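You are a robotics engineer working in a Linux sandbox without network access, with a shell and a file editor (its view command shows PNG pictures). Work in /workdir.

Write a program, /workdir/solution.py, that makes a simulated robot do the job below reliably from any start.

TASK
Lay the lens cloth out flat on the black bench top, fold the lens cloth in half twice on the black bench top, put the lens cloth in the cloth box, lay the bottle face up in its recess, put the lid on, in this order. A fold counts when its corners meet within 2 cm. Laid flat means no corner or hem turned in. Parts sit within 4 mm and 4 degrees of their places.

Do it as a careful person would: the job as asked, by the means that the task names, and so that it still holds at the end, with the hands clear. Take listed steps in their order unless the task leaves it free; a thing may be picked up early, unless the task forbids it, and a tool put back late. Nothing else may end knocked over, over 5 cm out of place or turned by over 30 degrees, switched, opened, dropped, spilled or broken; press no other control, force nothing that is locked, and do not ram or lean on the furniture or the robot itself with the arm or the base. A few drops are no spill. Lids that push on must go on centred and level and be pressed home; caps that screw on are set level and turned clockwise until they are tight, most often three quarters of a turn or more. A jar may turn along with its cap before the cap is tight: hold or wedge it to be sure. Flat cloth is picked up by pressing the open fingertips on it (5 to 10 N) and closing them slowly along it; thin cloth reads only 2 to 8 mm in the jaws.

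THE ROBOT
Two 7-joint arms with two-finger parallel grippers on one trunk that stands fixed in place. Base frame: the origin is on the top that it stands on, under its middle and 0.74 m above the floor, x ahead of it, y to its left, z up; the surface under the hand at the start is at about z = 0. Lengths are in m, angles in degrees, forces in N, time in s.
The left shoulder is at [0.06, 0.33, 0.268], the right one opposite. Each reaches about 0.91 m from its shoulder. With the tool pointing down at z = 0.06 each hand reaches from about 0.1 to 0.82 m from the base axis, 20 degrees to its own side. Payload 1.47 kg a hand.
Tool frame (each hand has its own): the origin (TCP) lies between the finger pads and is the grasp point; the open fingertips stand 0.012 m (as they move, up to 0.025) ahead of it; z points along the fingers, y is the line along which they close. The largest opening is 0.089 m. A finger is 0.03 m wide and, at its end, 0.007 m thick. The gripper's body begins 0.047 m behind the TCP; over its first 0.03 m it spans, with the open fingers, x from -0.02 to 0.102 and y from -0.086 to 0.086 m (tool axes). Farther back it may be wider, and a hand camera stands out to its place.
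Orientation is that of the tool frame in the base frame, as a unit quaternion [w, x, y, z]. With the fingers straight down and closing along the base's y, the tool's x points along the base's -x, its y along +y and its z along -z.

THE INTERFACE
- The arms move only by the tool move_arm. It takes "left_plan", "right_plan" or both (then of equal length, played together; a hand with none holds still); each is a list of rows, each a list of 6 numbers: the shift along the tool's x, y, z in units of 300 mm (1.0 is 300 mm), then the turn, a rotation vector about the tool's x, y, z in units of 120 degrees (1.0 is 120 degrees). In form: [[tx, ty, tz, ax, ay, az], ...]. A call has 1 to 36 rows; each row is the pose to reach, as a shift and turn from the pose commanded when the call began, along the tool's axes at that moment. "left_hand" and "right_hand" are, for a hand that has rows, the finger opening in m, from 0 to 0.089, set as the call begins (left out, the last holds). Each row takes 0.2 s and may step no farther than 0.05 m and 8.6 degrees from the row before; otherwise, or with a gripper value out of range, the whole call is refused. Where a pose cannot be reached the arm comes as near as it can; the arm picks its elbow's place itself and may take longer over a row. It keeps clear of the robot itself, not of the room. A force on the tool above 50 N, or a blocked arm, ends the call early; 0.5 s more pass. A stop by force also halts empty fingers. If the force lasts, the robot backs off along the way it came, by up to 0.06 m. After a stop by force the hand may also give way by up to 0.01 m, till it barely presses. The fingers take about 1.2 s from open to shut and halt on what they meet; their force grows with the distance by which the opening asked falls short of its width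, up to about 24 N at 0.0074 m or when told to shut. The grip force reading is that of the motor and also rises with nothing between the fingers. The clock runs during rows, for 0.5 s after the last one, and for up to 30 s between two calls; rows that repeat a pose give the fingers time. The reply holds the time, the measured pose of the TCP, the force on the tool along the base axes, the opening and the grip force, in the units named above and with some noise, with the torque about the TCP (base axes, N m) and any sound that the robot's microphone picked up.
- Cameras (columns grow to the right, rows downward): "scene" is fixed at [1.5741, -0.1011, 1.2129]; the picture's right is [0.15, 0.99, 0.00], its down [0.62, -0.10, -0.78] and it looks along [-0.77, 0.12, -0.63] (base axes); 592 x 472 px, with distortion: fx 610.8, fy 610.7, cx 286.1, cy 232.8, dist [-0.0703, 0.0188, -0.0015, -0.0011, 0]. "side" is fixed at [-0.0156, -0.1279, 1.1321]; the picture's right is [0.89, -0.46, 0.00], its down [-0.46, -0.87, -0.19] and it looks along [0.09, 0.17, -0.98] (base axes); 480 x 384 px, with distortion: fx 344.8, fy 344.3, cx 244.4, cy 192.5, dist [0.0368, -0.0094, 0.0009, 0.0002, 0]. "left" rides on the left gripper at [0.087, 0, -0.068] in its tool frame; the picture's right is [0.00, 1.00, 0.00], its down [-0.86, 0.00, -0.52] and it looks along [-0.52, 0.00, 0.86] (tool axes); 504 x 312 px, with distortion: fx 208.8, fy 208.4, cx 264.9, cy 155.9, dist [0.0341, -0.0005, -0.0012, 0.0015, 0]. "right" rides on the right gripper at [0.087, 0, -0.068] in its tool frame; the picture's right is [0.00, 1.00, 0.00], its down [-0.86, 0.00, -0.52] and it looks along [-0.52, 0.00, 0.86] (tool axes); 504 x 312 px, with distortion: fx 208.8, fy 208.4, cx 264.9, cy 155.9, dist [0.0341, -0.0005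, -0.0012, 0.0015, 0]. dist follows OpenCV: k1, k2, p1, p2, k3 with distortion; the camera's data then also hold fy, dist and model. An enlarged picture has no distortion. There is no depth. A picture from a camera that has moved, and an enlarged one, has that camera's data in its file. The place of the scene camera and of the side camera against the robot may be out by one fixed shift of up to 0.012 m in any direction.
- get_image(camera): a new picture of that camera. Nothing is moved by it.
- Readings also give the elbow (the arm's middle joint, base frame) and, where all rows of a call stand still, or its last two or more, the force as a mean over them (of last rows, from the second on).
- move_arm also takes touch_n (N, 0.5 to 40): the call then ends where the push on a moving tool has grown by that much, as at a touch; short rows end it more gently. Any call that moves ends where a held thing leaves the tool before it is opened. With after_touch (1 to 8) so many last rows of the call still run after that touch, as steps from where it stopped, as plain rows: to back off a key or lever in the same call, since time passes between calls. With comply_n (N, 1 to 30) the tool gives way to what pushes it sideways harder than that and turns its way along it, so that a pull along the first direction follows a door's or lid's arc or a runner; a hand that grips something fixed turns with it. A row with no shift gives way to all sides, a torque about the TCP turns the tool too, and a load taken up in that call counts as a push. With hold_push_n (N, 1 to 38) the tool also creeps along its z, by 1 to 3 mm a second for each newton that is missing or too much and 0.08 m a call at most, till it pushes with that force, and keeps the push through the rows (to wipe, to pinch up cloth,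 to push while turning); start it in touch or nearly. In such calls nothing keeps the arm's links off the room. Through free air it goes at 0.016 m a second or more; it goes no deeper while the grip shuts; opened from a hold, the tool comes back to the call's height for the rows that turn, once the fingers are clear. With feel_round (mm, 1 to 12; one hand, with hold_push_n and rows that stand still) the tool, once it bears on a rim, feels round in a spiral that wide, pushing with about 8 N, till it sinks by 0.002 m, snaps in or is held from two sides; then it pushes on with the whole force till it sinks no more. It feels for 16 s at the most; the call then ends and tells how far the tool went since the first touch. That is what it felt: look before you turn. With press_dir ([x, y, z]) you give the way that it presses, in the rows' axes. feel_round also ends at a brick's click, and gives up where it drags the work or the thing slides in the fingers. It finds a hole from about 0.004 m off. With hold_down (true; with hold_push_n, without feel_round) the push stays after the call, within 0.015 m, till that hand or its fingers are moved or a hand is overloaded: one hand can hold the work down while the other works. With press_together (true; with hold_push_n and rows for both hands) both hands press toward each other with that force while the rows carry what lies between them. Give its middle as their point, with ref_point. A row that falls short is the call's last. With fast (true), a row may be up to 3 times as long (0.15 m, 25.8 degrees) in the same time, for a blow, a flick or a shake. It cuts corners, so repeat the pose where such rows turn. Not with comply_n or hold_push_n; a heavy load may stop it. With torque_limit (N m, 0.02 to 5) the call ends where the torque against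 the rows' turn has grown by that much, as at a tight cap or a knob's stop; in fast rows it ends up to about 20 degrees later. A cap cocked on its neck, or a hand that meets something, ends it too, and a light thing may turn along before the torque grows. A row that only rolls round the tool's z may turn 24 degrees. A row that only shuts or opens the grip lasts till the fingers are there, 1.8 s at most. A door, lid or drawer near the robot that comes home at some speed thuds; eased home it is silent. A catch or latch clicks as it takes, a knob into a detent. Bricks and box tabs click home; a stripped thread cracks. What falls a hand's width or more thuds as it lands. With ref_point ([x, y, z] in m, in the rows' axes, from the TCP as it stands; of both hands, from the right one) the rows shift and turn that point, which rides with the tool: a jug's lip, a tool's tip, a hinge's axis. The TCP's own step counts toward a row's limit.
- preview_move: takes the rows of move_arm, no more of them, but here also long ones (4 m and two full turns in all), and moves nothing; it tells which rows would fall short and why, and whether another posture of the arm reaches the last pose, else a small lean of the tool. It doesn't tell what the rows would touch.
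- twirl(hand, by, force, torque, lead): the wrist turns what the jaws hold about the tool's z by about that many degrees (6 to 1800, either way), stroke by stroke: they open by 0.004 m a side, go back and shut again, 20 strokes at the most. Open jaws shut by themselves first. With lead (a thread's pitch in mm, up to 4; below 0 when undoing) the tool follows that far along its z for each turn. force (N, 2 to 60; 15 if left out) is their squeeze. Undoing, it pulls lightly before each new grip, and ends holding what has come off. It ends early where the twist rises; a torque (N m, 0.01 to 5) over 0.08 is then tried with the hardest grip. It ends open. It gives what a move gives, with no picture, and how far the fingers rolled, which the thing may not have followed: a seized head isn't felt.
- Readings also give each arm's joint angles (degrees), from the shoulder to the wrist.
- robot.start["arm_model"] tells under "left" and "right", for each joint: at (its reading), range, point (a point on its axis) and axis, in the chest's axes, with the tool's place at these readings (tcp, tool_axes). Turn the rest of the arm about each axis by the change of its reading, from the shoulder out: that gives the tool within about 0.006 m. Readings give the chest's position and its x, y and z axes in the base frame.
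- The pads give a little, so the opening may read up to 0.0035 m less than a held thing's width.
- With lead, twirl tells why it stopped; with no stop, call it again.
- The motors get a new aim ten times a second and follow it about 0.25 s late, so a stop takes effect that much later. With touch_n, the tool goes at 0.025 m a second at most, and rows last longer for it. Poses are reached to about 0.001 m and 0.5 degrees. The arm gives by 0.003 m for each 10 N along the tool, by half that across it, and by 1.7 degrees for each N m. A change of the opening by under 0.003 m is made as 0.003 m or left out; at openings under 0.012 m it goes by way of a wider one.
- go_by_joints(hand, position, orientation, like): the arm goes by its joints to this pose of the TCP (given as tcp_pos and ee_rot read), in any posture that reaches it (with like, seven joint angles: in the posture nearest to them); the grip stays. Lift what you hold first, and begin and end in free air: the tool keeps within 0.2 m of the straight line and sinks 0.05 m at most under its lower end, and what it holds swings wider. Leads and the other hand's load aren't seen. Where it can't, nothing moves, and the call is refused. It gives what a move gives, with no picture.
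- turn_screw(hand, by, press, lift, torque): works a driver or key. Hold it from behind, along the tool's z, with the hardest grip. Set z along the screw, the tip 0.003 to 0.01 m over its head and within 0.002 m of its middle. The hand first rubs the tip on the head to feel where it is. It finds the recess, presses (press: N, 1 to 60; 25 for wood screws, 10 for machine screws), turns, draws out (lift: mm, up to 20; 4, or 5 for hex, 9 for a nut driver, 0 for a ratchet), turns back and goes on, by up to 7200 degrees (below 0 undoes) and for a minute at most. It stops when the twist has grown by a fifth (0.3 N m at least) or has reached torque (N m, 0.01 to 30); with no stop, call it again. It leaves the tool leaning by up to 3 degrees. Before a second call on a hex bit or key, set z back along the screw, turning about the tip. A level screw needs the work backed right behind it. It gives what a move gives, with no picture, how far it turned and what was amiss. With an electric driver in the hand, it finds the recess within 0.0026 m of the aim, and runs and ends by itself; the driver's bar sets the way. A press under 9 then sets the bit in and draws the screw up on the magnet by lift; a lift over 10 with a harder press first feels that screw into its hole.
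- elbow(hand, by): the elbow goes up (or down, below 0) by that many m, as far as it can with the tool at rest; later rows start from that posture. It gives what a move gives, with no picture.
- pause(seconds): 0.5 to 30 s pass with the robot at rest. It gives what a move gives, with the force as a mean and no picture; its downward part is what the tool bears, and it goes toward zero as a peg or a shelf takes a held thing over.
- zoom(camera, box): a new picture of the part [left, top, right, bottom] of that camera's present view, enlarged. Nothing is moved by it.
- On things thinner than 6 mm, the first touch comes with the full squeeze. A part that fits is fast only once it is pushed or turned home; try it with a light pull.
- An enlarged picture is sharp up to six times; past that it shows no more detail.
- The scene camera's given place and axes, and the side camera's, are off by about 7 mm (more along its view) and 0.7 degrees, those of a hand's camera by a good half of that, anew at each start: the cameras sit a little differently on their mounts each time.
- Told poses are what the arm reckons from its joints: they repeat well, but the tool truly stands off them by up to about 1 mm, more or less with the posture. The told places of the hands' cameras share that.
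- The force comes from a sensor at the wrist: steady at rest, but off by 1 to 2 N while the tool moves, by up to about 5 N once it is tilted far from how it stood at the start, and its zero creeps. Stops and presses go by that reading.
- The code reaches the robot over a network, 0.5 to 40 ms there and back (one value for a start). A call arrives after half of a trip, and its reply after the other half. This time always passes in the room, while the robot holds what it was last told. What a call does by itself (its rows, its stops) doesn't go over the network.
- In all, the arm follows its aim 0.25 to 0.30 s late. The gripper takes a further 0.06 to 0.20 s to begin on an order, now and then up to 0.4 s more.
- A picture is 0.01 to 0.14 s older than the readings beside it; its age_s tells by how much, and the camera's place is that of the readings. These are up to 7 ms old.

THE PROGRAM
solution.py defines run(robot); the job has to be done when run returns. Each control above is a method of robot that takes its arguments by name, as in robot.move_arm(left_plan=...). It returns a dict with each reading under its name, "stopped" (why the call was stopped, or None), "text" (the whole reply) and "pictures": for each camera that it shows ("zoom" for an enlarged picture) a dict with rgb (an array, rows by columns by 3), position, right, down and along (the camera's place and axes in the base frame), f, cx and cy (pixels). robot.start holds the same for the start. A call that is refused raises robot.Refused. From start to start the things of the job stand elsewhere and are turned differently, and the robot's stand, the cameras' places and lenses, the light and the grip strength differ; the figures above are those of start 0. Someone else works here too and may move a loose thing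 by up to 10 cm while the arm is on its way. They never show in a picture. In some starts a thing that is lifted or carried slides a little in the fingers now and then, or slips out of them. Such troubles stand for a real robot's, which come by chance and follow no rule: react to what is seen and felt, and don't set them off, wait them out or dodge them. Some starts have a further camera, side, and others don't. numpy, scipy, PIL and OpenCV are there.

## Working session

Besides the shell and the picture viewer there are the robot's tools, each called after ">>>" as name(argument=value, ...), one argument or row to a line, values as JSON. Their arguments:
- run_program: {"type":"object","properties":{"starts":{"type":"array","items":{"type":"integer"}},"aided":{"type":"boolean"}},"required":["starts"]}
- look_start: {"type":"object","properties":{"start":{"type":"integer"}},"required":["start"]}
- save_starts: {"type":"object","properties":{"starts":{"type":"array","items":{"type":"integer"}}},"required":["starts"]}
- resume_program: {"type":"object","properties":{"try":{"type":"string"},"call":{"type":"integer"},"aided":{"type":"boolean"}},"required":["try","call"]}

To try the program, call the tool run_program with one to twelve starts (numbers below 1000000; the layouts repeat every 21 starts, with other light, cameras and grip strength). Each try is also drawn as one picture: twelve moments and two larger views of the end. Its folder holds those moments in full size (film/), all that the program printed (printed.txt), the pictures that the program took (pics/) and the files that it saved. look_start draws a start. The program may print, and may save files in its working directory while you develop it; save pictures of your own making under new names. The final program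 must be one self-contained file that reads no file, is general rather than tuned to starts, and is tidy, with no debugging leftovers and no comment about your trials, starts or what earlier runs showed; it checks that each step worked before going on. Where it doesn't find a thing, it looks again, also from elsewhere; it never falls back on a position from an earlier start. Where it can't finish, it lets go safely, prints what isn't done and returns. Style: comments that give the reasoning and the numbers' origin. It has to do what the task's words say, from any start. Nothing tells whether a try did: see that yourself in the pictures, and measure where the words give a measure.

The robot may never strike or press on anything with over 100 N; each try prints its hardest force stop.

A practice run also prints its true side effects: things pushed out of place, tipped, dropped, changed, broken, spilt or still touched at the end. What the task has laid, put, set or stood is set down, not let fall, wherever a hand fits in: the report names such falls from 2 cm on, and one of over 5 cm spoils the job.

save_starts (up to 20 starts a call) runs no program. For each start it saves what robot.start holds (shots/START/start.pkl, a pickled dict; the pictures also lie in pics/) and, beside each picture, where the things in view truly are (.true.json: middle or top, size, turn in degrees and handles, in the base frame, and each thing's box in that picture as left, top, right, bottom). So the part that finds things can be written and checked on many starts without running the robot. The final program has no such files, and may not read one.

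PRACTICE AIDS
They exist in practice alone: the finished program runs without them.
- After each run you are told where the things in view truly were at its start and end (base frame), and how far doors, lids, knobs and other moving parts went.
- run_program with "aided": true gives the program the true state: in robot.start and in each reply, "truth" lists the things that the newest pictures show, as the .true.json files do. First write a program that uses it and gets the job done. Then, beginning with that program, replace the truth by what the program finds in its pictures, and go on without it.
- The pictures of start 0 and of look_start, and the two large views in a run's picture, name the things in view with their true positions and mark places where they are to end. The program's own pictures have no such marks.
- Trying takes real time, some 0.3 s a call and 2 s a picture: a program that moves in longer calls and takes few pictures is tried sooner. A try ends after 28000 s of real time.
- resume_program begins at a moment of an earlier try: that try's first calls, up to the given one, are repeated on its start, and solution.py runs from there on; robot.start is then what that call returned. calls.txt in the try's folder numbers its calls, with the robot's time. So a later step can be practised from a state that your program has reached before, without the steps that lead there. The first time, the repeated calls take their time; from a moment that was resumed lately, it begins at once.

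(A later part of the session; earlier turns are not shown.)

```bash
cd /workdir; cat src/60_job.py
```

```text
# ---------------------------------------------------------------------- job
PATIENCE = 2400    # seconds after which a cloth that is not yet flat is given up
EMPTY = 0.001      # shut jaws read less than this only with nothing between them

OUT = 0.07         # the cloth is laid down so far ahead of its place, and then drawn back over the bench's edge

# How far inside a tip the fingers close, and from what opening. A small bite gets a single
# layer most often, a larger one holds more surely.
BITES = ((0.016, 0.04), (0.022, 0.05), (0.025, 0.07), (0.035, 0.06))
# A pinch leaves a crease. One across a tip makes that curl, whereas the hem keeps one along itself flat.
HEM_BITES = ((0.023, 0.042), (0.022, 0.05), (0.025, 0.07))


class Job:
    def __init__(self, robot):
        self.arms = Arms(robot)
        self.eyes = Eyes(self.arms)
        self.porter = Porter(self.arms, self.eyes)
        self.things = self.arms.things
        self.place = None
        self.surprises = 0
        self.last_spread = None

    def report(self, text):
        print(f"{self.arms.now['time']:.0f} s: {text}")

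    # ------------------------------------------------------------ getting ready
    def survey(self):
        """Finds the rigid things, and calibrates each hand's camera on the one at its side."""
        for hand, thing in (("left", BOX), ("right", LID)):
            for tries_left in (3, 2, 1, 0):  # the thing may be moved between the views
                try:
                    self.park()
                    self.things[thing] = self.eyes.calibrate(hand, thing, self.eyes.find(hand, thing).frame)
                    break
                except Trouble as trouble:
                    if not tries_left:
                        raise
                    print(f"measuring the {thing.name}: {trouble}")
        self.porter.locate(BOTTLE, "right")

    @property
    def lane(self):
        """The y along which the folded cloth lies: there both hands can clamp it at the bench's edge."""
        return min(-0.06, self.place[1] + 0.02)

    def make_room(self):
        """Chooses the place for the flat cloth, and moves the bottle and the lid out of its way."""
        # That place is at the bench's front edge, clear of the box, and as nearly between the
        # shoulders as that allows, because both hands must work close to them.
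        box_edge = corners_of(self.things[BOX], *BOX.size[:2])[:, 1].min()
        self.place = np.array([BENCH_FRONT - CLOTH / 2 - 0.01, min(0.0, box_edge - CLOTH / 2 - 0.04)])
        left, right = self.place[1] + CLOTH / 2 + 0.07, min(self.place[1] - CLOTH / 2 - 0.07, self.lane - 0.17)
        zone = (np.array([self.place[0] + 0.02, (left + right) / 2, 0]), (CLOTH + 0.11, left - right))
        lid_aside = np.array([0.385, right - LID.width / 2 - 0.01, 0])
        lid_goes = apart(self.things[LID], LID.size, *zone) < -0.005
        taken = [zone] + [(lid_aside, np.add(LID.size, 0.02))] * int(lid_goes)

        def clear(frame, gap=0.0):
            return all(apart(frame, BOTTLE.size, *area) > gap for area in taken)

        bottle = self.things[BOTTLE]
        if not clear(bottle):
            # The room that is left lies round the right column; the bench ends 0.955 right of the box.
            arm = self.arms.arm["right"]
            spots = [np.r_[arm.shoulder[:2] + radius * towards(heading), heading + askew] for radius in (0.16, 0.19, 0.22)
                     for heading in range(-90, 91, 10) for askew in (0, bottle[2] - arm.heading(bottle))]
            spots = [spot for spot in spots if spot[1] > self.things[BOX][1] - 0.88 and clear(spot, 0.01)
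                     and apart(spot, BOTTLE.size, self.things[LID], LID.size) > 0.01]
            self.porter.shift(BOTTLE, sorted(spots, key=lambda spot: dist(spot[:2], bottle[:2])), clear)
        if lid_goes:
            self.porter.shift(LID, [lid_aside], lambda frame: apart(frame, LID.size, *zone) > -0.005)

    def take_stock(self):
        """Someone has moved something: measures all things anew, and clears the cloth's place again."""
        self.surprises += 1
        for hand, thing in (("right", LID), ("right", BOTTLE), ("left", BOX)):
            self.porter.locate(thing, hand)
        self.make_room()

    # ------------------------------------------------------------ handling cloth
    def holds(self, *hands):
        return self.arms.rehearsing or all(EMPTY < self.arms.opening(h) < 0.012 for h in hands)

    def see_cloth(self, xy=None, height=0.44):
        """The outline of the whole cloth, seen from above. The camera aims a little short of the cloth's
        place, so that the fingers do not hide the near corners."""
        looks = [("right", self.place - [0.015, 0] if xy is None else xy)] + [(h, np.array(place)) for h in HANDS for place in SEARCH[h][:2]]
        for hand, place in looks:
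            try:
                for _ in range(4):
                    self.arms.park(other(hand))
                    view = self.eyes.look(hand, place, height, 0.26, 0)
                    if self.surprises < 2 and not self.porter.accounts_for(view):
                        self.take_stock()
                        continue
                    outline = Outline(view)
                    if outline.true.mean() > 0.97 or dist(outline.middle, place) < 0.03:
                        if outline.share < 0.08:  # half of what the tightest heap covers
                            raise Trouble("that yellow patch is too small")
                        return outline
                    place = outline.middle
            except Trouble as trouble:
                print(f"looking for the cloth: {trouble}")
        raise Trouble("the cloth is not to be seen")

    def _closing_yaw(self, hand, xy, inward, later=0):
        """Closing along inward, with the cloth towards the other hand's side if the wrist allows that,
        now and when it has turned on by later."""
        yaws = inward + 90 * SIDE[hand] + np.array([0, 180])
        rolls = wrap(yaws - self.arms.arm[hand].heading(xy))
        return yaws[np.argmin(np.maximum(np.maximum(abs(rolls), abs(rolls + later)), 125))]

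    def pinch(self, spots, opening):
        """Presses the open fingertips on the cloth ({hand: (xy, yaw)}), closes them slowly, and lifts
        a little. Returns whether all hands hold."""
        arms = self.arms
        poses = {h: arms.grasp_pose(h, xy, yaw) for h, (xy, yaw) in spots.items()}
        hands = list(poses)
        arms.move({h: [raised(q, 0.09), raised(q, 0.04)] for h, q in poses.items()}, grip=opening)
        arms.move({h: raised(q, 0.02) for h, q in poses.items()}, exact=True, touch_n=4)
        arms.grip(hands, opening, rest=2, hold_push_n=8)
        for narrower in (0.03, 0.014, 0.0):
            self._squeeze(hands, narrower, hold_push_n=8)
        # A finger that drags on the bare bench spends part of the squeeze; a second try gets it all.
        weak = [h for h in hands if arms.now[h + "_grip_force"] < 12 and self.holds(h)]
        if weak:
            self._squeeze(weak, 0.009)
            self._squeeze(weak, 0.0)
        try:
            arms.rise(hands, 0.05)
        except Slip:
            return False
        return self.holds(*hands)

    def _squeeze(self, hands, opening, **options):
        try:
            self.arms.grip(hands, opening, **options)
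        except Slip:  # cloth that bunches up between the fingers is taken for a loss
            self.arms.grip(hands, opening, **options)

    def take(self, hand, tip, bites=BITES, turn=0, later=0):
        """Pinches the cloth at that tip, closing along its bisector or, turned by 45 degrees, across
        one of its hems. The wrist is left free to turn on by later. Returns the tip as it was last seen."""
        for bite, opening in bites:
            yaw = self._closing_yaw(hand, tip.xy, tip.inward + turn, later)
            view = self.eyes.look(hand, tip.xy, 0.21, 0.09, yaw)
            if not self.arms.rehearsing:
                closer = Outline(view).farthest(tip.inward + 180, tip.xy)
                if dist(closer.xy, tip.xy) > 0.041:
                    raise Trouble("the cloth has moved")
                tip = closer if abs(wrap(closer.inward - tip.inward)) < 25 else closer._replace(inward=tip.inward)
            xy = tip.xy + bite * towards(tip.inward + turn) + 0.014 * bool(turn) * towards(tip.inward - turn)
            if self.pinch({hand: (xy, self._closing_yaw(hand, xy, tip.inward + turn, later))}, opening):
                return tip
            self.let_go(hand)
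        raise Trouble("the cloth could not be pinched")

    def let_go(self, *hands):
        self.arms.grip(hands, 0.04)
        self.arms.rise(hands, 0.12, fast=True)

    def wipe_off(self, ways):
        """Lets go and strokes the pinched fold out, each hand along its bearing."""
        arms = self.arms
        arms.grip(list(ways), 0.03)
        strokes = {}
        for h in ways:
            stroke = [arms.arm[h].eased(shifted(arms.at(h), t * towards(ways[h]))) for t in np.linspace(0, 0.035, 4)]
            strokes[h] = [raised(q, touch_height(q, 0.03) + 0.003) for q in stroke]
        arms.move(strokes)
        arms.rise(list(ways), 0.12, fast=True)

    def pull(self, reading="force"):
        """How hard the cloth pulls the hands together."""
        if self.arms.rehearsing:
            return 0.0
        between = unit(self.arms.at("left")[:3] - self.arms.at("right")[:3])
        return np.subtract(self.arms.now["right_" + reading], self.arms.now["left_" + reading]) @ between / 2

    def lift_slack(self, *stops):
        """Moves both hands through these poses, in which a cloth that is rightly held stays slack."""
        for poses in stops:
            self.arms.move(poses)
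            if self.pull() > 4:  # twice the sensor's error
                raise Trouble("there is too little cloth between the hands")

    def stretch(self, pair, first, last):
        """Parts the hands (pair(half span) gives their poses) until the cloth pulls, which it does all at
        once. Returns half the span at which it was last slack."""
        forces = []
        for half in np.arange(first, last, 0.005):
            self.arms.move(pair(half), rest=2)
            forces.append(self.pull("mean force"))
            if forces[-1] > min(forces[0] + 0.9, 2.5):
                break
        if not self.holds(*HANDS):
            raise Slip("the cloth has slipped")
        return half - 0.005

    # ------------------------------------------------------------ laying it flat
    def pinchable(self, hand, xy):
        """Whether that hand can get its fingers down there, clear of the other things."""
        if xy[0] > BENCH_FRONT or self.arms.arm[other(hand)].radius(xy) < COLUMN_BERTH:
            return False
        if any(outside(xy[None], frame, *thing.size[:2])[0] < 0.03 for thing, frame in self.things.items()):
            return False
        return 0.17 < self.arms.arm[hand].radius(xy) < 0.70 and np.hypot(*xy) > 0.14

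    def fetch(self, outline, hand, thing, alongs, acrosses):
        """If the cloth lies on that thing, the hand lifts it off at one of these places. Returns whether it did."""
        arms, frame = self.arms, self.things[thing]
        spots = [frame[:2] + along * towards(frame[2]) + across * towards(frame[2] + 90) for along, across in product(alongs, acrosses)]
        depths = [cv2.pointPolygonTest(outline.points.astype(np.float32), tuple(spot), True) for spot in spots]

        def lift(spot):
            yaw = arms.arm[hand].yaw_near(spot, frame[2], 180)
            arms.park(other(hand))
            arms.hop(hand, arms.arm[hand].eased(pose(spot, 0.14, yaw)))
            with arms.working_on(thing):
                if not self.pinch({hand: (spot, yaw)}, 0.04):
                    self.let_go(hand)
                    raise Slip("the cloth could not be pinched")
                arms.rise([hand], 0.38, step=0.02)

        for i in np.argsort(-np.minimum(depths, 0.03), kind="stable"):
            if depths[i] > 0.01 and arms.can(lift, spots[i]):
                lift(spots[i])
                return True
        return False

    def first_hold(self, outline, preferred):
        """Takes the cloth by its most outstanding tip, or from the box or the lid. Returns the hand that has it."""
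        if self.fetch(outline, "left", BOX, COMPARTMENT + np.array([0, -0.05, 0.05]), (0, -0.05, 0.05)):
            return "left"
        choices = [(dist(tip.xy, outline.middle) - 0.001 * tip.angle - 0.1 * abs(self.arms.arm[h].radius(tip.xy) - 0.4)
                    + 0.05 * (h == preferred), h, tip)
                   for tip in outline.tips(170) for h in HANDS if self.pinchable(h, tip.xy + 0.02 * towards(tip.inward))]
        for _, hand, tip in sorted(choices, key=lambda choice: -choice[0]):
            try:
                self.arms.park(other(hand))
                self.take(hand, tip)
                return hand
            except Trouble as trouble:
                print(f"taking the cloth: {trouble}")
                self.recover()
        if self.fetch(outline, "right", LID, (0.06, -0.06, 0.11, -0.11), (0, 0.04, -0.04, 0.075, -0.075)):  # clear of its knob
            return "right"
        raise Trouble("no tip of the cloth is in reach")

    def drape(self, hand, top=0.47):
        """Lets the cloth hang from the hand at that height and trails it down on the bench, so that
        what hung lowest, which is a corner, becomes its tail."""
        arms, y, side = self.arms, self.place[1], SIDE[hand]
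        way = [pose((0.37, y + side * (out - 1.3 * (0.47 - top))), z) for out, z in ((0.08, 0.32), (0.24, 0.17), (0.34, 0.095)) if z < top - 0.1]
        way.insert(0, pose((0.37, y - side * 0.14), top))
        here = arms.at(hand)
        arms.move({hand: [raised(here, max(here[2], 0.12)), raised(way[0], max(here[2], 0.25))]})
        arms.move({hand: way[0]}, step=0.016, rest=3)  # slowly, or it leaves the bench swinging
        arms.move({hand: way[1:]})
        if not self.holds(hand):
            raise Slip("the cloth has slipped")

    def trail(self, hand):
        """Drapes the cloth. Returns its outline, the index of its tail in that, and the line from the hand to the tail."""
        for top in (0.47, 0.33):
            self.drape(hand, top)
            outline = Outline(self.eyes.look(other(hand), np.array([0.36, self.place[1] - SIDE[hand] * 0.03]), 0.38, 0.25, 0))
            tail = int(np.argmax(np.linalg.norm(outline.points - self.arms.at(hand)[:2], axis=1)))
            axis = outline.points[tail] - self.arms.at(hand)[:2]
            if np.linalg.norm(axis) > 0.23:  # a shorter bundle has come down beside the cloth's place
                break
            self.arms.park(other(hand))
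        return outline, tail, axis

    def unfurl(self, outline):
        """From any state to one with a free hem. One hand gets a corner, the other a point on a hem near
        the opposite corner. The cloth hangs folded along the line between them; as that misses the
< truncated lines 279-342 >
...ays it down."""
        arms = self.arms
        # A hem that is pinched along itself hangs doubled, and only falls open beyond the bench's edge.
        yaws, turns = {}, {h: -45 * SIDE[h] * (way == 1 and abs(tip.angle - 90) < 20) for h, tip in corners.items()}
        x, y = self.place
        self.park()
        for hand in sorted(HANDS, key=lambda h: corners[h].xy[0]):
            # a hand that turned the long way round would wind the cloth about its fingers
            tip, arm, hanging = corners[hand], arms.arm[hand], -SIDE[hand] * (90 + 45 * way)
            later = wrap(hanging - tip.inward) + arm.heading(tip.xy) - arm.heading((x, y + 0.14 * SIDE[hand]))
            tip = self.take(hand, tip, HEM_BITES if turns[hand] else BITES, turns[hand], later)
            yaws[hand] = arms.at(hand)[3] + wrap(hanging - tip.inward)
            if abs(yaws[hand] - arm.heading((x, y + 0.14 * SIDE[hand]))) > 170:
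                raise Barred(f"the {hand} wrist cannot turn so far")
            if arms.rehearsing and awkwardness(arms.at(hand)[4:], arms.at(hand)[3]) > 27:
                raise Barred("a hand that leans so far would miss the cloth")

        def pair(half, ahead=0.05, z=0.345):
            # close to the shoulders the wrists lean forward, side by side
            lean = np.clip((0.06 - ahead) * 700 * z, 0, 42)
            return {h: pose((x + ahead, y + half * SIDE[h]), z, yaws[h], (lean, 0)) for h in HANDS}

        def go(*stops, **options):
            arms.move({h: [pair(half, *stop)[h] for stop in stops] for h in HANDS}, **options)

        # the hem swings round its middle, so that the hands keep their distance
        half = 0.125 if all(turns.values()) else 0.115
        hem = arms.at("left")[:2] - arms.at("right")[:2]
        stops = [{h: raised(arms.at(h), 0.09) for h in HANDS}]
        for t in (1 / 3, 2 / 3, 1):
            blend = {h: (1 - t) * stops[0][h] + t * pair(half, 0.04, 0.2)[h] for h in HANDS}
            middle = (blend["left"][:2] + blend["right"][:2]) / 2
            reach = ((1 - t) * min(np.hypot(*hem) / 2, 0.133) + t * half) * towards(90 + (1 - t) * wrap(bearing(hem) - 90))
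            stops.append({h: np.r_[middle + SIDE[h] * reach, blend[h][2:]] for h in HANDS})
        self.lift_slack(*stops, pair(half))
        half = self.stretch(pair, half, 0.155)
        if way == 1:
            # The lower hem touches down on a shallow slope, as long as the arms allow, so that the bench
            # strokes its corners outwards. From there the hands come down at 45 degrees, so the cloth is laid
            # without sliding; then they draw it taut and let its corners drop beyond the edge, provided that
            # enough of it trails behind to keep it on the bench.
            back = next((back for back in (-0.215, -0.195) if arms.can(go, (back, 0.335), (back + 0.01, 0.31))), -0.175)
            go((back, 0.335), step=0.025, rest=4)
            go((back + 0.01, 0.31), (-0.075, 0.272), step=0.02)
            go((0.025, 0.172), step=0.035)
            trails = arms.rehearsing or any(Outline(self.eyes.snap(h)).points[:, 0].min() < x - 0.07 for h in HANDS)
            go(*([(0.15, 0.047), (0.125 + OUT, 0.03)] if trails else [(0.125, 0.036)]), step=0.035)
            return self.let_go(*HANDS)
        # The cloth is let down before the bench and drawn up over its edge.
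        go((0.215, 0.345), step=0.025, rest=3)
        go((0.215, 0.13), (0.15, 0.07), (-0.02, 0.045), (OUT - 0.125, 0.032), step=0.03)
        outward = {h: 135 * SIDE[h] for h in HANDS}
        if arms.can(self.wipe_off, outward):
            self.wipe_off(outward)
        else:
            self.let_go(*HANDS)

    def press(self, hand, q, opening, force):
        """Sets the fingertips on the cloth at q and presses. The last millimetres go slowly, as the bench is hard."""
        arms, z = self.arms, touch_height(q, opening)
        if dist(arms.at(hand)[:2], q[:2]) > 0.05:
            arms.hop(hand, arms.arm[hand].eased(raised(q, 0.12)))
        if arms.at(hand)[2] > z + 0.02:
            arms.move({hand: [raised(q, 0.06), raised(q, z + 0.02)]}, grip=opening, rest=3)
            arms.move({hand: raised(q, z + 0.005)}, exact=True, touch_n=2)
        arms.move({hand: raised(q, z - 0.005)}, exact=True, step=0.0015, touch_n=2)
        arms.grip([hand], opening, rest=1, hold_push_n=force)

    def slide(self, hand, q, opening, by):
        """Draws the cloth over the bench, under fingertips that press on it at q."""
        self.press(hand, q, opening, 4)
        self.arms.move({hand: shifted(self.arms.at(hand), by)}, step=0.008, exact=True, hold_push_n=4)
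        self.arms.rise([hand], 0.12)

    def upright(self, hand, xy, inward):
        """A pose at xy in which the flat ends of both fingers bear on the cloth, one behind the other along inward."""
        q = self.arms.grasp_pose(hand, xy, self._closing_yaw(hand, xy, inward))
        if np.hypot(*q[4:]) > 5:
            raise Trouble("a leaning hand would rumple the corner")
        return q

    def tease(self, hand, tip, by):
        """Flattens a ridge behind a corner: the edge of the shut fingers pins the tip and draws it out by that much."""
        outward = towards(tip.inward + 180)
        self.slide(hand, self.upright(hand, tip.xy + 0.002 * outward, tip.inward), 0.0, by * outward)

    def knead(self, hand, corner, inward, depth):
        """Flattens a tip that curls up. The cloth keeps a sharp crease until it is creased the other way: so the
        outer finger strokes the tip down and pins it, and the fingers raise a ridge at that depth and smooth it out."""
        arms = self.arms
        q = self.upright(hand, corner + depth * towards(inward), inward)
        hover = raised(q, touch_height(q, 0.04) + 0.005)
        behind = shifted(hover, 0.06 * towards(inward))  # clear of a tip that has flipped right over
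        arms.hop(hand, raised(behind, 0.12))
        arms.move({hand: [raised(behind, 0.045), behind]}, grip=0.04, rest=1)
        arms.move({hand: hover}, exact=True, step=0.012)
        self.press(hand, q, 0.04, 5)
        for opening in (0.012, 0.046):
            self._squeeze([hand], opening, hold_push_n=5)
        arms.rise([hand], 0.12)

    def withdraw(self, hand):
        """Opens the hand where it is, draws it back along its fingers and parks it."""
        arms = self.arms
        if arms.opening(hand) < 0.02:
            arms.grip([hand], 0.03)
        if arms.at(hand)[2] < 0.09:
            back = arms.at(hand) + np.r_[arms.frame(hand)[1].apply([0, 0, -0.045]), 0, 0, 0]
            column = arms.arm[other(hand)]
            back = shifted(back, max(COLUMN_BERTH + 0.02 - column.radius(back), 0) * towards(column.heading(back)))
            arms.move({hand: [back, raised(back, 0.12)]}, step=0.02)
        arms.park(hand)

    def recover(self):
        """Clears the hands away. Cloth that hangs from them stays with one hand, which lays it on the bench."""
        bearers = [h for h in HANDS if self.holds(h) and self.arms.at(h)[2] > 0.07][:1]
        steps = [(self.withdraw, h) for h in HANDS if h not in bearers]
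        steps += [(step, h) for h in bearers for step in (self.drape, self.withdraw)]
        for step, hand in steps + [(self.withdraw, h) for h in HANDS]:  # one hand may have been in the other's way
            try:
                step(hand)
            except Trouble as trouble:
                print(f"clearing the {hand} hand: {trouble}")

    def park(self):
        try:
            self.arms.park("right", "left")
        except Trouble:
            self.arms.park("left", "right")

    def by_either_hand(self, hands, action, *args):
        """Does the action with the first of these hands that is free to. Returns whether one was."""
        for hand in hands:
            self.arms.park(other(hand))
            if self.arms.can(action, hand, *args):
                try:
                    action(hand, *args)
                    return True
                except Barred:
                    self.withdraw(hand)
        return False

    def inspect(self, outline, corner, inward):
        """The true tip at that corner of the outline, and its height. From over the cloth's middle a raised tip
        seems farther out than it is; a close view from another side shows by how much."""
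        yaw = self._closing_yaw("right", corner, inward)
        try:
            outlines = outline, Outline(self.eyes.look("right", corner, 0.21, 0.08, yaw, yaw + 180))
        except Barred:
            outlines = outline, outline
        tips = [o.farthest(inward + 180, corner).xy for o in outlines]
        slants = [(tip - o.view.position[:2]) / o.view.position[2] for tip, o in zip(tips, outlines)]
        base = slants[0] - slants[1]
        height = max(0, (tips[0] - tips[1]) @ base / max(base @ base, 0.1))
        return Tip(tips[1] - height * slants[1], inward, 90), height

    def tend(self, outline, fit, tries, ease):
        """Looks closely at each corner, and mends the first that needs it, though not more than twice by the same
        means. Returns None if it has touched one, else the corners' flaws (1 is as much as a fold can bear)."""
        flaws = []
        for corner in fit.corners:
            inward, which = bearing(fit.frame[:2] - corner), tuple(corner > fit.frame[:2])
            self.arms.park("left")
            tip, height = self.inspect(outline, corner, inward)
            short = (tip.xy - corner) @ towards(inward)
            # A raised tip goes on curling when it is lifted. On the right it will come to lie underneath and turn in.
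            flaws.append(max(short / 0.011, (short + height) / (0.015 if which[1] else 0.012)) / ease)
            curled = height > 0.0065 or short > 0.02
            tries[which, curled] += flaws[-1] > 0.85
            if flaws[-1] > 0.85 and tries[which, curled] <= 2:
                depth = 0.026 if (short > 0.02) == (tries[which, curled] == 2) else 0.033  # a large flap is creased farther in
                mend = (self.knead, corner, inward, depth) if curled else (self.tease, tip, short - 0.001)
                if self.by_either_hand(HANDS[::-1], *mend):
                    return None
        return np.array(flaws)

    def draw(self, outline, by):
        """Draws the cloth that far over the bench, by the side that goes ahead, so that it stays flat.
        Returns whether a hand was free to."""
        offsets = outline.points - outline.middle
        in_line = np.abs(offsets @ left_of(unit(by))) < 0.04
        lead = outline.middle + ((offsets[in_line] @ unit(by)).max() - 0.05) * unit(by)
        by = by + 0.008 * unit(by)  # what the cloth lags behind the fingers

        def pull(hand):
            end = self.arms.grasp_pose(hand, lead + by, bearing(by) + 180)
            self.slide(hand, shifted(end, -by), 0.07, by)

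        return self.by_either_hand(HANDS[::1 if lead[1] < 0 else -1], pull)

    def bring_in(self, outline, fit, tries):
        """Draws the cloth back from the bench's edge or, if it lies open, to its place. Returns whether it did."""
        by = self.place - fit.frame[:2]
        if outline.points[:, 0].max() > BENCH_FRONT - 0.002:
            near = outline.points[np.abs(outline.points[:, 1] - outline.middle[1]) < 0.04, 0].min()
            back = np.clip(near - self.place[0] + CLOTH / 2, 0.012, 0.12)
            by = np.array([-back, np.clip(self.place[1] - outline.middle[1], -back / 3, back / 3)])
        elif outline.share < 0.88 or np.hypot(*by) < 0.025 + 0.015 * tries["draw"]:
            return False
        tries["draw"] += 1
        return tries["draw"] <= 4 and self.draw(outline, by)

    def lay_anew(self, outline, fit, flaws, sure):
        """Spreads the cloth by its most promising hem. sure: where a true corner is known to lie, or None.
        Returns whether there was a hem."""
        nearly_flat = outline.share > 0.88
        if nearly_flat:
            tips = [Tip(outline.nearest(corner), bearing(fit.frame[:2] - corner), 90) for corner in fit.corners]
            flaws = 20 * np.clip(flaws - 0.7, 0, 2)
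        else:
            tips = [tip for tip in outline.tips(130) if tip.angle > 30]
            known = [sure is not None and dist(tip.xy, sure) < 0.05 for tip in tips]
            flaws = [0 if certain else abs(tip.angle - 90) + 10 for tip, certain in zip(tips, known)]
            tips = [tip._replace(angle=45) if certain else tip for tip, certain in zip(tips, known)]  # it lies doubled
        self.park()
        for corners, kind in self.hems(tips, flaws, nearly_flat):
            if kind == (-1, 0) and outline.share < 0.65:
                continue  # that is no hem, but the fold by which it was laid down
            if self.arms.can(self.spread, corners, kind[0]):
                self.last_spread = kind
                self.spread(corners, kind[0])
                if nearly_flat and kind[1]:  # the cloth has turned, so the same way would hold other corners
                    self.last_spread = None
                return True
        return False

    def flatten(self):
        """Works until the cloth lies flat. Returns its outline."""
        sure, share_before, spreads, in_a_row, tries = None, 0.5, 0, 0, Counter()
        for _ in range(90):
            if self.arms.now["time"] > PATIENCE:
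                break
            try:
                outline = self.see_cloth()
                fit = outline.fit(CLOTH, CLOTH)
                if self.bring_in(outline, fit, tries):
                    continue
                # A corner that is turned in by as little as 2 cm leaves a gap of 14 mm.
                flaws = fit.gaps / 0.011
                if fit.gaps.max() < 0.03 and max(fit.stray, *np.abs(fit.excess)) < 0.022:
                    ease = min(1 + 0.04 * spreads, 1.35)  # each handling leaves creases of its own
                    flaws = self.tend(outline, fit, tries, ease)
                    if flaws is None:
                        continue
                    if max(flaws) < 1 and max(fit.stray / 0.009, *np.abs(fit.excess) / 0.013) < ease:
                        return outline
                # Spreading goes on as long as it opens the cloth further, but not for ever.
                self.report(f"the cloth is {outline.share:.0%} open, with a corner {max(flaws) * 11:.0f} mm out")
                spreads, in_a_row = spreads + 1, in_a_row + 1
                promising = sure is not None or (outline.share > min(0.75, share_before + 0.05) and in_a_row < 9)
                known, sure, share_before, tries = sure, None, outline.share, Counter()
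                if not (promising and self.lay_anew(outline, fit, flaws, known)):
                    sure, self.last_spread, in_a_row = self.unfurl(outline), None, 0
            except Trouble as trouble:
                print(f"laying the cloth flat: {trouble}")
                self.recover()
        raise Trouble("the cloth would not lie flat")
```

```bash
cd /workdir; sed -n 275,345p src/60_job.py; echo; head -c 100 runs/074_start132/calls.txt; ls runs/074_start132/pics | head -80; ls runs/074_start132/film
```

```text
    def unfurl(self, outline):
        """From any state to one with a free hem. One hand gets a corner, the other a point on a hem near
        the opposite corner. The cloth hangs folded along the line between them; as that misses the
        diagonal, the larger part juts out with two neighbouring corners when it is laid down.
        Returns where the first hand's corner lies."""
        arms = self.arms
        keeper = "right" if self.place[1] > -0.04 else "left"  # it will end the farther from its column
        hand = self.first_hold(outline, other(keeper))
        for trails in range(6):
            outline, tail, axis = self.trail(hand)
            length = np.linalg.norm(axis)
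            # only from a corner does the cloth trail much longer than a hem
            if hand == keeper and length > (0.35 if trails < 2 else 0.27):
                break
            self.let_go(hand)
            arms.park(hand)
            hand = other(hand)
            # A short trail is still bundled up. With both fingers well on it, the pinch gets its top layer only.
            self.take(hand, outline.tip(tail), BITES if length > 0.2 else BITES[::-1])
        else:
            raise Trouble("the cloth stays bundled up")
        beside = (tail + np.r_[-80:-55, 55:80]) % len(outline.points)
        sideways = np.abs((outline.points[beside] - outline.points[tail]) @ left_of(unit(axis)))
        self.take(other(hand), outline.tip(beside[np.argmax(sideways)]), bites=BITES[1:])
        apex = 35 * SIDE[hand]
        middle = self.place - [0.055, 0.03 * (hand == "left")]

        def pair(half, ahead=0.19, z=0.32):
            return {h: pose(middle + ahead * towards(0.6 * apex) + half * towards(apex + 90 * SIDE[h]), z, apex) for h in HANDS}

        self.lift_slack({h: [raised(arms.at(h), 0.14), pair(0.13)[h]] for h in HANDS})
        half = self.stretch(pair, 0.13, 0.21)
        # Corners that touch down on the bench turn under, so they are let down before it and drawn up over its edge.
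        course = ((0.28, 0.32), (0.28, 0.18), (0.19, 0.10), (0.01, 0.06), (-0.015, 0.04))
        arms.move({h: [pair(half, ahead, z)[h] for ahead, z in course] for h in HANDS}, step=0.035)
        self.let_go(*HANDS)
        return arms.at(hand)[:2]

    def hems(self, tips, flaws, nearly_flat):
        """The hems to lift the cloth by, the best first, each as ({hand: corner}, (way, quarter turns)). The cloth keeps the
        same face up, or the pinched corners would be left turned over: so it is laid towards the robot
        (way -1) or away from it (way 1) as it lies beyond the hem or before it. The corners that end at
        the front pass over the bench's edge, which cures most flaws."""
        choices = []
        for (i, left), (k, right) in permutations(enumerate(tips), 2):
            ahead = wrap(bearing(left.xy - right.xy) - 90)
            corners = {"left": left, "right": right}
            if not (0.22 < dist(left.xy, right.xy) < 0.335 and abs(ahead) < 115
                    and all(self.pinchable(h, tip.xy + 0.02 * towards(tip.inward)) for h, tip in corners.items())):
                continue
            cramped = sum(max(0, 0.2 - self.arms.arm[h].radius(tip.xy)) for h, tip in corners.items())
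            short = max(0, (0.305 if nearly_flat else 0.26) - dist(left.xy, right.xy))  # it may end in a fold, not in a corner
            held = flaws[i] + flaws[k]
            free = sum(flaws) - held
            # What is left of the flaws; one that stays free should at least come round to where it can be held next.
            stays = abs(ahead) < 45 and max(flaws) > max(flaws[i], flaws[k], 15)
            left_overs = {1: 0.2 * held + 0.3 * min(flaws[k], 15) + 0.9 * free + 15 * stays, -1: 35 + held + 0.1 * free}
            for way, left_over in left_overs.items():
                askew = [abs(wrap(tip.inward - ahead + SIDE[h] * (90 + 45 * way))) for h, tip in corners.items()]
                if max(askew) < 34:
                    kind = way, round(ahead / 90)
                    cost = (left_over if nearly_flat else held) + 0.3 * sum(askew) + 0.03 * abs(ahead) + 200 * cramped + (1000 if nearly_flat else 500) * short
                    choices.append((cost + 25 * (kind == self.last_spread), corners, kind))  # what has just failed comes late
        return [choice[1:] for choice in sorted(choices, key=lambda choice: choice[0])]

    def spread(self, corners, way):
        """Lifts the cloth by two corners so that it hangs open, and lays it down."""
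        arms = self.arms
        # A hem that is pinched along itself hangs doubled, and only falls open beyond the bench's edge.
        yaws, turns = {}, {h: -45 * SIDE[h] * (way == 1 and abs(tip.angle - 90) < 20) for h, tip in corners.items()}

1 0.1 s get_image
2 0.1 s get_image
3 3.1 s go_by_joints
4 7.2 s go_by_joints
5 8.3 s go_by_joints
6000_left.json
000_left.png
000_right.json
000_right.png
000_scene.json
000_scene.png
000_side.json
000_side.png
001_left.json
001_left.png
002_right.json
002_right.png
007_zoom.json
007_zoom.png
009_zoom.json
009_zoom.png
012_zoom.json
012_zoom.png
014_zoom.json
014_zoom.png
017_zoom.json
017_zoom.png
020_zoom.json
020_zoom.png
023_zoom.json
023_zoom.png
025_zoom.json
025_zoom.png
028_zoom.json
028_zoom.png
030_zoom.json
030_zoom.png
033_zoom.json
033_zoom.png
035_zoom.json
035_zoom.png
037_zoom.json
037_zoom.png
053_zoom.json
053_zoom.png
070_zoom.json
070_zoom.png
073_zoom.json
073_zoom.png
086_zoom.json
086_zoom.png
1002_zoom.json
1002_zoom.png
1006_zoom.json
1006_zoom.png
1009_zoom.json
1009_zoom.png
1011_zoom.json
1011_zoom.png
1014_zoom.json
1014_zoom.png
1017_zoom.json
1017_zoom.png
1021_zoom.json
1021_zoom.png
1024_zoom.json
1024_zoom.png
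1026_zoom.json
1026_zoom.png
1029_zoom.json
1029_zoom.png
102_zoom.json
102_zoom.png
1031_zoom.json
1031_zoom.png
1034_zoom.json
1034_zoom.png
1038_zoom.json
1038_zoom.png
1041_zoom.json
1041_zoom.png
1044_zoom.json
1044_zoom.png
1047_zoom.json
1047_zoom.png
00_0s.png
01_46s.png
02_132s.png
03_213s.png
04_326s.png
05_624s.png
06_770s.png
07_1057s.png
08_1306s.png
09_1608s.png
10_2194s.png
11_2416s.png
```

```bash
cd /workdir; cat src/70_fold.py src/80_run.py src/40_cloth.py
```

```text
# ------------------------------------------------------------------ folding
HALF = CLOTH / 2
BOX_FLOOR = 0.004
OVERHANG = 0.032     # so much of the folded cloth juts over the bench's edge to be taken by its faces
ASKEW = 55           # the fingers come at a corner by so many degrees from the side: only so can they lie level
BITE = OVERHANG - 0.004
END = 0.02           # the middle line is pinched so far from its ends: the fingers, 0.03 wide, must be all on the cloth
INSET = {"left": 0.016, "right": 0.025}  # how far from the cloth's side the fingertips reach in


def clamp_pose(hand, point, slope, yaw=0.0, opening=0.0):
    """The pose of a hand that holds a front corner of the cloth, which rises into the jaws by slope
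    degrees. The point is that corner of the lower fingertip which lies deepest under the cloth."""
    side = SIDE[hand]
    upright = rotation(pose((0, 0), 0, side * (ASKEW - 90), 90 * towards(side * ASKEW)))
    rot = Rot.from_euler("yz", [-slope, yaw], degrees=True) * upright
    length = TIPS_DOWN - 0.055 + np.sqrt(0.055 ** 2 - (opening / 2 - 0.0085) ** 2)  # the fingers swing on links
    return pose_of(point - rot.apply([-0.015, -side * opening / 2, length]), rot)


class Folder(Job):
    """A pinch from above gets the top layer only. So once the cloth is folded, it is slid over the
    bench's edge, and all layers are clamped there by their faces."""

    def at_edge(self, hand, y, stops, opening, **options):
        """Moves the lower fingertip through these stops (beyond the bench's edge, above its top)."""
        way = [clamp_pose(hand, np.array([BENCH_FRONT + out, y, z]), 10, 0, opening) for out, z in stops]
        if dist(self.arms.at(hand)[:3], way[0][:3]) > 0.12:
            self.arms.hop(hand, self.arms.arm[hand].eased(raised(way[0], 0.11)))
        self.arms.move({hand: way}, grip=opening, exact=True, **options)

    def shelf(self, y):
        """Sets the left hand's lower finger before the edge, so that the loose corners slide on to it and do not droop."""
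        self.at_edge("left", y, [(0.02, 0.03)], 0.04, rest=3)
        self.at_edge("left", y, [(0.015, -0.005), (0.003, -0.005)], 0.04, step=0.02)

    def scoop(self, hand, y):
        """Brings the lower finger up under the drooping edge of the cloth."""
        self.at_edge(hand, y, [(0.045, 0.02)], 0.07, rest=2)
        self.at_edge(hand, y, [(0.045, -0.04), (0.005, -0.04)], 0.07, step=0.025)
        self.at_edge(hand, y, [(0.005, -0.028), (0.012, -0.012), (0.012, 0.002), (0.004, 0.002)], 0.07, step=0.01)

    def clamp(self, hand, y, layers):
        """Closes the upper finger down on the lower one, in steps, so that the lower one stays put.
        If it misses a layer, the cloth is scooped up again."""
        for attempt in range(3):
            if attempt:
                self.at_edge(hand, y, [(0.004, 0.002)], 0.04)
                self.at_edge(hand, y, [(0.045, 0.002)], 0.04, step=0.015)
                self.scoop(hand, y)
            for opening in (0.055, 0.04, 0.03, 0.016, 0.0):
                if opening < self.arms.opening(hand) + 0.002:
                    self.at_edge(hand, y, [(0.004, 0.002)], opening, rest=1 if opening else 3)
            # each layer adds some 0.9 mm, give or take half of that; far more is a bunch
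            if self.arms.rehearsing or 0.0004 + 0.0007 * layers < self.arms.opening(hand) < 0.008:
                return
        raise Trouble("not all layers are in the fingers")

    def unclamp(self, hands, outward):
        arms = self.arms
        arms.grip(hands, 0.016)
        arms.move({h: [shifted(raised(arms.at(h), arms.at(h)[2] + up), out * outward) for out, up in ((0.035, 0.02), (0.035, 0.08))]
                   for h in hands}, step=0.015)

    def first_fold(self, outline):
        """Pinches both ends of the middle line and lifts it, so that the halves hang side by side with
        their hems level, and lays them down together."""
        arms = self.arms
        # The cloth shears easily, so the middle of a hem is taken from that hem's own tips.
        tips = sorted((outline.farthest(bearing(corner - outline.middle), corner).xy
                       for corner in outline.fit(CLOTH, CLOTH).corners), key=lambda xy: xy[0])
        ends = {"right": outline.nearest(np.mean(tips[:2], axis=0)), "left": outline.nearest(np.mean(tips[2:], axis=0))}
        line = bearing(ends["left"] - ends["right"])
        spots = {h: (ends[h] - END * SIDE[h] * towards(line), line) for h in HANDS}
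        self.park()
        for h in ("right", "left"):
            arms.hop(h, raised(arms.grasp_pose(h, *spots[h]), 0.12))
        if not self.pinch(spots, 0.04):
            raise Slip("the cloth could not be pinched")
        span = dist(arms.at("left")[:2], arms.at("right")[:2])

        def pair(along, z):
            return {h: pose((BENCH_FRONT - 0.012 - END - span * (h == "right"), self.lane - along), z) for h in HANDS}

        # The hems touch down on a shallow slope, as long as the box allows, so that the bench strokes them outwards.
        start = max(-0.16, self.lane + 0.045 - corners_of(self.things[BOX], *BOX.size[:2])[:, 1].min())
        arms.rise(HANDS, HALF + 0.04, step=0.02)
        arms.move(pair(start, HALF + 0.03), step=0.02, rest=3)
        course = [(start + 0.008, HALF + 0.013), (-0.05, HALF - 0.013), (0.03, 0.056), (HALF / 2 - 0.015, 0.034)]
        arms.move({h: [pair(along, z)[h] for along, z in course] for h in HANDS}, step=0.02)
        arms.grip(HANDS, 0.014)  # opened wider, the inner fingers would push the top layer along
        arms.move({h: [pair(HALF / 2 - 0.005, z)[h] for z in (0.06, 0.14)] for h in HANDS}, step=0.02)

    def second_fold(self, frame):
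        """Clamps the front end, trails the cloth on to the bench so that its other end lies at the front,
        and lays the held end on that."""
        arms = self.arms
        hems, _, _, crease = corners_of(np.r_[frame[:2], wrap(frame[2], 180)], CLOTH, HALF)
        lane = hems[1] - HALF / 2
        self.park()
        self.shelf(hems[1] - INSET["left"])
        # pressed next to the crease, both layers move as one
        self.press("right", pose(crease + [-0.045, 0.042], 0), 0.06, 4)
        arms.move({"right": shifted(arms.at("right"), [BENCH_FRONT + OVERHANG - hems[0], 0])}, step=0.005, exact=True, hold_push_n=4)
        arms.rise(["right"], 0.12)
        self.clamp("left", hems[1] - INSET["left"], 2)
        self.scoop("right", hems[1] - HALF + INSET["right"])
        self.clamp("right", hems[1] - HALF + INSET["right"], 2)

        def go(*stops, y=lane, yaw=0.0, **options):
            arms.move({h: [clamp_pose(h, np.r_[(x, y) + (HALF / 2 - INSET[h]) * towards(yaw + 90 * SIDE[h]), z], slope, yaw)
                           for x, z, slope in stops] for h in HANDS}, exact=True, **options)

        edge, hang = BENCH_FRONT, CLOTH - BITE
        go((edge - 0.005, 0.04, 35), (edge - 0.03, 0.1, 60), (edge - 0.05, 0.18, 80), (edge - 0.03, hang + 0.03, 90), step=0.025)
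        go((edge + 0.02, hang + 0.02, 90), step=0.015, rest=2)
        go((edge + 0.02, hang - 0.02, 90), (edge - 0.10, 0.19, 90), (edge - 0.16, 0.17, 84), step=0.025)
        for back, slope in ((0.196, 80), (0.216, 77), (0.236, 74), (0.256, 70)):  # until the far end is on the bench
            go((edge - back, 0.16, slope), step=0.02, rest=1)
            points = Outline(self.eyes.snap("right", np.array([edge - 0.07, lane, 0]), 0.12)).points
            if points[:, 0].max() < edge - 0.002:
                break
        end = points[(np.abs(points[:, 1] - lane) < 0.055) & (points[:, 0] > points[:, 0].max() - 0.03)]
        if len(end) < 60:  # half of what a straight end gives
            raise Trouble("the cloth's end is not where it should trail")
        slope, x = np.polyfit(end[:, 1] - lane, end[:, 0], 1)
        sides = points[np.abs(points[:, 0] - x + 0.04) < 0.01, 1]
        if len(sides) < 20:
            raise Trouble("the cloth's sides are hidden")
        y, yaw = (sides.min() + sides.max()) / 2, -np.degrees(np.arctan(slope))
        # In the box the upper layers will fall back along the diagonal; they get half of that as a head start.
        go((x - 0.13, 0.125, 80), (x - 0.055, 0.05, 50), (x - BITE - 0.002, 0.02, 40), y=y + 0.007, yaw=yaw, step=0.02)
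        self.unclamp(HANDS, towards(yaw))

    def stow(self, frame):
        """Clamps the four loose corners, so that the folded cloth hangs by its diagonal, and trails it into the box."""
        arms = self.arms
        box = self.porter.locate(BOX, "left").frame
        self.park()
        y = max(corners_of(frame, HALF, HALF), key=sum)[1]
        self.shelf(y - INSET["left"])
        # Folded twice it is stiff enough to be pushed by its back, which keeps the layers together.
        q = pose((frame[0] - HALF / 2 - 0.035, frame[1]), 0.04, 0)
        arms.hop("right", raised(q, 0.12))
        arms.move({"right": raised(q, 0.03)}, grip=0.08, rest=2)
        arms.move({"right": raised(q, 0.005)}, exact=True, touch_n=3)
        q = raised(arms.at("right"), arms.at("right")[2] + 0.001)
        arms.move({"right": [q, np.r_[BENCH_FRONT + OVERHANG - HALF - 0.005, q[1:]]]}, step=0.008, exact=True)
        self.clamp("left", y - INSET["left"], 4)
        back = shifted(arms.at("right"), [-0.01, 0])
        arms.move({"right": [back, raised(back, 0.12)]})
        arms.park("right")
        corner, diagonal = np.array([BENCH_FRONT + OVERHANG, y]), HALF * np.sqrt(2)
        hang = diagonal - 0.03
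        # the clamp is a little off the diagonal, so the trail is too
        middle, way = box[:2] + (COMPARTMENT + 0.007) * towards(box[2]) - 0.009 * towards(box[2] + 90), box[2] + 50

        def over(along, z, tilt=0.0):
            return tip_pose(middle + along * towards(way), z + BOX_FLOOR, way - 90, tilt * towards(way))

        arms.move({"left": [tip_pose(corner - back * towards(45), z, ASKEW - 90, tilt * towards(ASKEW))
                            for back, z, tilt in ((0.04, 0.04, 55), (0.09, 0.12, 20), (0.14, hang + 0.02, 0), (0.14, hang + 0.08, 0))]}, step=0.02)
        arms.move({"left": over(-0.06, hang + 0.08)}, step=0.02, rest=2)
        with arms.working_on(BOX):
            arms.move({"left": over(-0.115, hang + 0.015)}, step=0.015, rest=1)
            arms.move({"left": [over(-0.10, hang - 0.01), over(0.03, 0.06, 15), over(diagonal / 2 - 0.037, 0.025, 20)]}, step=0.015)
            arms.grip(["left"], 0.016)
            arms.move({"left": [over(diagonal / 2 - 0.027, z, 20) for z in (0.06, 0.12)]}, step=0.015)

    def check_fold(self, outline, length, width):
        """The fit of a well folded cloth of that size. Layers that miss each other make the outline
        too large, and corners that are turned in leave a gap."""
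        fit = outline.fit(length, width)
        flaw = max(fit.stray, *fit.gaps, *fit.excess, *(-fit.excess - 0.0125))  # each crease takes up some length
        if flaw > 0.0135:  # along both sides at once, that makes the 2 cm that are allowed
            raise Trouble(f"the fold's outline is {flaw * 1000:.0f} mm out")
        return fit

    def see_fold(self, length):
        """The frame of the cloth, folded to that length, once all of it lies on the bench."""
        place = np.array([BENCH_FRONT - 0.015 - length / 2, self.lane])
        outline = self.see_cloth(place, 0.42)
        if outline.points[:, 0].max() > BENCH_FRONT + 0.002:
            self.draw(outline, np.array([min(place[0] - length / 2 - outline.points[:, 0].min(), -0.01), 0]))
            outline = self.see_cloth(place, 0.42)
        frame, corners = self.check_fold(outline, length, HALF)[:2]
        askew = wrap(frame[2], 90 if length == HALF else 180)
        if abs(askew) > 10:
            raise Trouble("the fold does not face the bench's edge")
        loose = corners[corners[:, 1] > frame[1]] if length == CLOTH else []
        if any(outline.tucked(corner, askew - 90 - 45 * np.sign(corner[0] - frame[0])) for corner in loose):
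            raise Trouble("a corner of the top layer is turned in")
        self.report(f"the cloth is folded {'once' if length == CLOTH else 'twice'}")
        return frame

    def from_fold(self, length, step):
        """Checks the fold and does the next step. A mishap at the edge mostly leaves the fold as it was."""
        for _ in range(3):
            frame = self.see_fold(length)
            try:
                return step(frame)
            except Trouble as trouble:
                print(f"taking up the folded cloth: {trouble}")
                self.recover()
        raise Trouble("the folded cloth could not be taken up")

    def see_stowed(self):
        box = self.porter.locate(BOX, "left").frame
        middle = box[:2] + COMPARTMENT * towards(box[2])
        frame = self.check_fold(Outline(self.eyes.look("left", middle, 0.36, 0.16, box[2]), BOX_FLOOR + 0.006), HALF, HALF).frame
        if dist(frame[:2], middle) > 0.03:
            raise Trouble("the cloth is not in its compartment")

    def pack_cloth(self):
        for _ in range(5):
            outline = self.flatten()
            self.report("the cloth lies flat")
            try:
                self.first_fold(outline)
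                self.from_fold(CLOTH, self.second_fold)
                self.from_fold(HALF, self.stow)
                return self.see_stowed()
            except Trouble as trouble:
                print(f"folding the cloth: {trouble}")
                self.recover()
        raise Trouble("the cloth would not fold")

    def pack_bottle(self):
        self.porter.install(BOTTLE, self.place)
        del self.things[BOTTLE]

    def close_box(self):
        self.porter.install(LID, self.place - [0, 0.02])


def run(robot):
    job = Folder(robot)
    steps = [("finding the things", job.survey), ("making room", job.make_room),
             ("laying out, folding and packing the cloth", job.pack_cloth),
             ("packing the bottle", job.pack_bottle), ("putting the lid on", job.close_box)]
    for done, (name, step) in enumerate(steps):
        try:
            step()
        except Exception as fault:  # whatever it is, the hands must still let go safely
            print(f"Stopped: {fault}. Not done: {'; '.join(name for name, _ in steps[done:])}.")
            break
        job.report(f"done with {name}")
    with suppress(Unsafe, robot.Refused):
        job.recover()
# -------------------------------------------------------------------- cloth
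CLOTH = 0.315  # the length of a hem


class Outline:
    """The cloth's outline on the bench, anticlockwise, with a point for each millimetre.
    Folds inside it hardly show, so nearly all judgements go by the outline alone."""

    def __init__(self, view, z=0.002):
        patches = view.patches(is_yellow, z, 0.0006)
        if not patches:
            raise Trouble("the cloth is not in view")
        self.area, edge, true = patches[0]
        self.view = view
        ring = view.on_plane(edge, z)
        if cv2.contourArea(ring.astype(np.float32), True) < 0:
            ring, true = ring[::-1], true[::-1]
        ring = gaussian_filter1d(ring, 1, axis=0, mode="wrap")
        way = np.r_[0, np.cumsum(np.linalg.norm(np.roll(ring, -1, axis=0) - ring, axis=1))][:-1]
        marks = np.arange(0, way[-1], 0.001)
        self.points = np.c_[np.interp(marks, way, ring[:, 0]), np.interp(marks, way, ring[:, 1])]
        self.true = np.interp(marks, way, true) > 0.5
        self.middle = (self.points.min(axis=0) + self.points.max(axis=0)) / 2
        self.share = self.area / CLOTH ** 2

    def bends(self, reach=25):
        """For each point the inner angle and its bisector, judged over so many mm to each side."""
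        back, on = (np.roll(self.points, k, axis=0) - self.points for k in (reach, -reach))
        onward = np.degrees(np.arctan2(on[:, 1], on[:, 0]))
        angles = (np.degrees(np.arctan2(back[:, 1], back[:, 0])) - onward) % 360
        return angles, wrap(onward + angles / 2)

    def tip(self, index):
        angles, inward = self.bends()
        return Tip(self.points[index], inward[index], angles[index])

    def nearest(self, xy):
        return self.points[np.argmin(np.linalg.norm(self.points - xy, axis=1))]

    def farthest(self, direction, near):
        """The tip that reaches farthest that way within 4 cm of near; on a plain edge, the nearest point."""
        away = np.linalg.norm(self.points - near, axis=1)
        return self.tip(int(np.argmax(self.points @ towards(direction) - 0.25 * away - (away > 0.04))))

    def tips(self, widest=135):
        """The outline's tips, in order."""
        angles = self.bends()[0]
        sharpest = minimum_filter1d(angles, 61, mode="wrap")
        return [self.tip(i) for i in np.flatnonzero((angles == sharpest) & (angles < widest) & self.true)]

    def tucked(self, corner, inward):
        """Whether the top layer is turned in at that corner while the one below fills the outline. Its fold then
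        shows as a sharp line across the corner, whereas a harmless wave is shaded softly."""
        for turn in range(-30, 31, 10):
            colours = self.view.sample(np.r_[corner, inward + turn], np.arange(45) / 1000, np.arange(-25, 25) / 1000, 0.003)
            lines = gaussian_filter(np.log(colours.sum(axis=0) + 1), (1.5, 5), order=(2, 0), truncate=6)
            inside = minimum_filter(is_yellow(*colours), (15, 27), mode="constant")  # clear of the outline's own edge
            if np.abs(lines * inside).max() > 0.011:  # as from a step of a tenth in brightness within 1.5 mm
                return True
        return False

    def fit(self, length, width):
        """How well the outline fits a piece of about that size. Old creases shorten the cloth and skew it
        a little, so each of the four sides is fitted by itself, starting from the best rectangle."""
        middle, (a, b), yaw = cv2.minAreaRect(self.points.astype(np.float32))
        on_bench = self.true & (self.points[:, 0] < BENCH_FRONT - 0.004)
        if (~on_bench).sum() > 100:  # a part hangs over the edge
            middle = (self.points[:, 0].min() + width / 2, middle[1])
        edge = self.points[on_bench if on_bench.sum() > 100 else slice(None)][::3]
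        frame = least_squares(lambda f: outside(edge, f, length, width), np.r_[middle, yaw + 90 * (a < b)],
                              loss="soft_l1", f_scale=0.003, x_scale=[.001, .001, .5]).x
        rectangle = corners_of(frame, length, width)

        def misses(corners):
            return np.max([(a - edge) @ left_of(unit(b - a)) for a, b in zip(corners, np.roll(corners, -1, axis=0))], axis=0)

        corners = least_squares(lambda x: np.r_[misses(x.reshape(4, 2)), 0.3 * (x - rectangle.ravel())], rectangle.ravel(),
                                loss="cauchy", f_scale=0.002, x_scale=0.001).x.reshape(4, 2)
        sides = np.linalg.norm(corners - np.roll(corners, -1, axis=0), axis=1)
        return Fit(frame, corners, np.abs(misses(corners)).max(), np.array([dist(self.nearest(c), c) for c in corners]),
                   sides - [length, width, length, width])


Tip = namedtuple("Tip", "xy inward angle")
# stray: how far the outline leaves the sides; gaps: how far it stays from each corner; excess: by how much each side is too long
Fit = namedtuple("Fit", "frame corners stray gaps excess")
```

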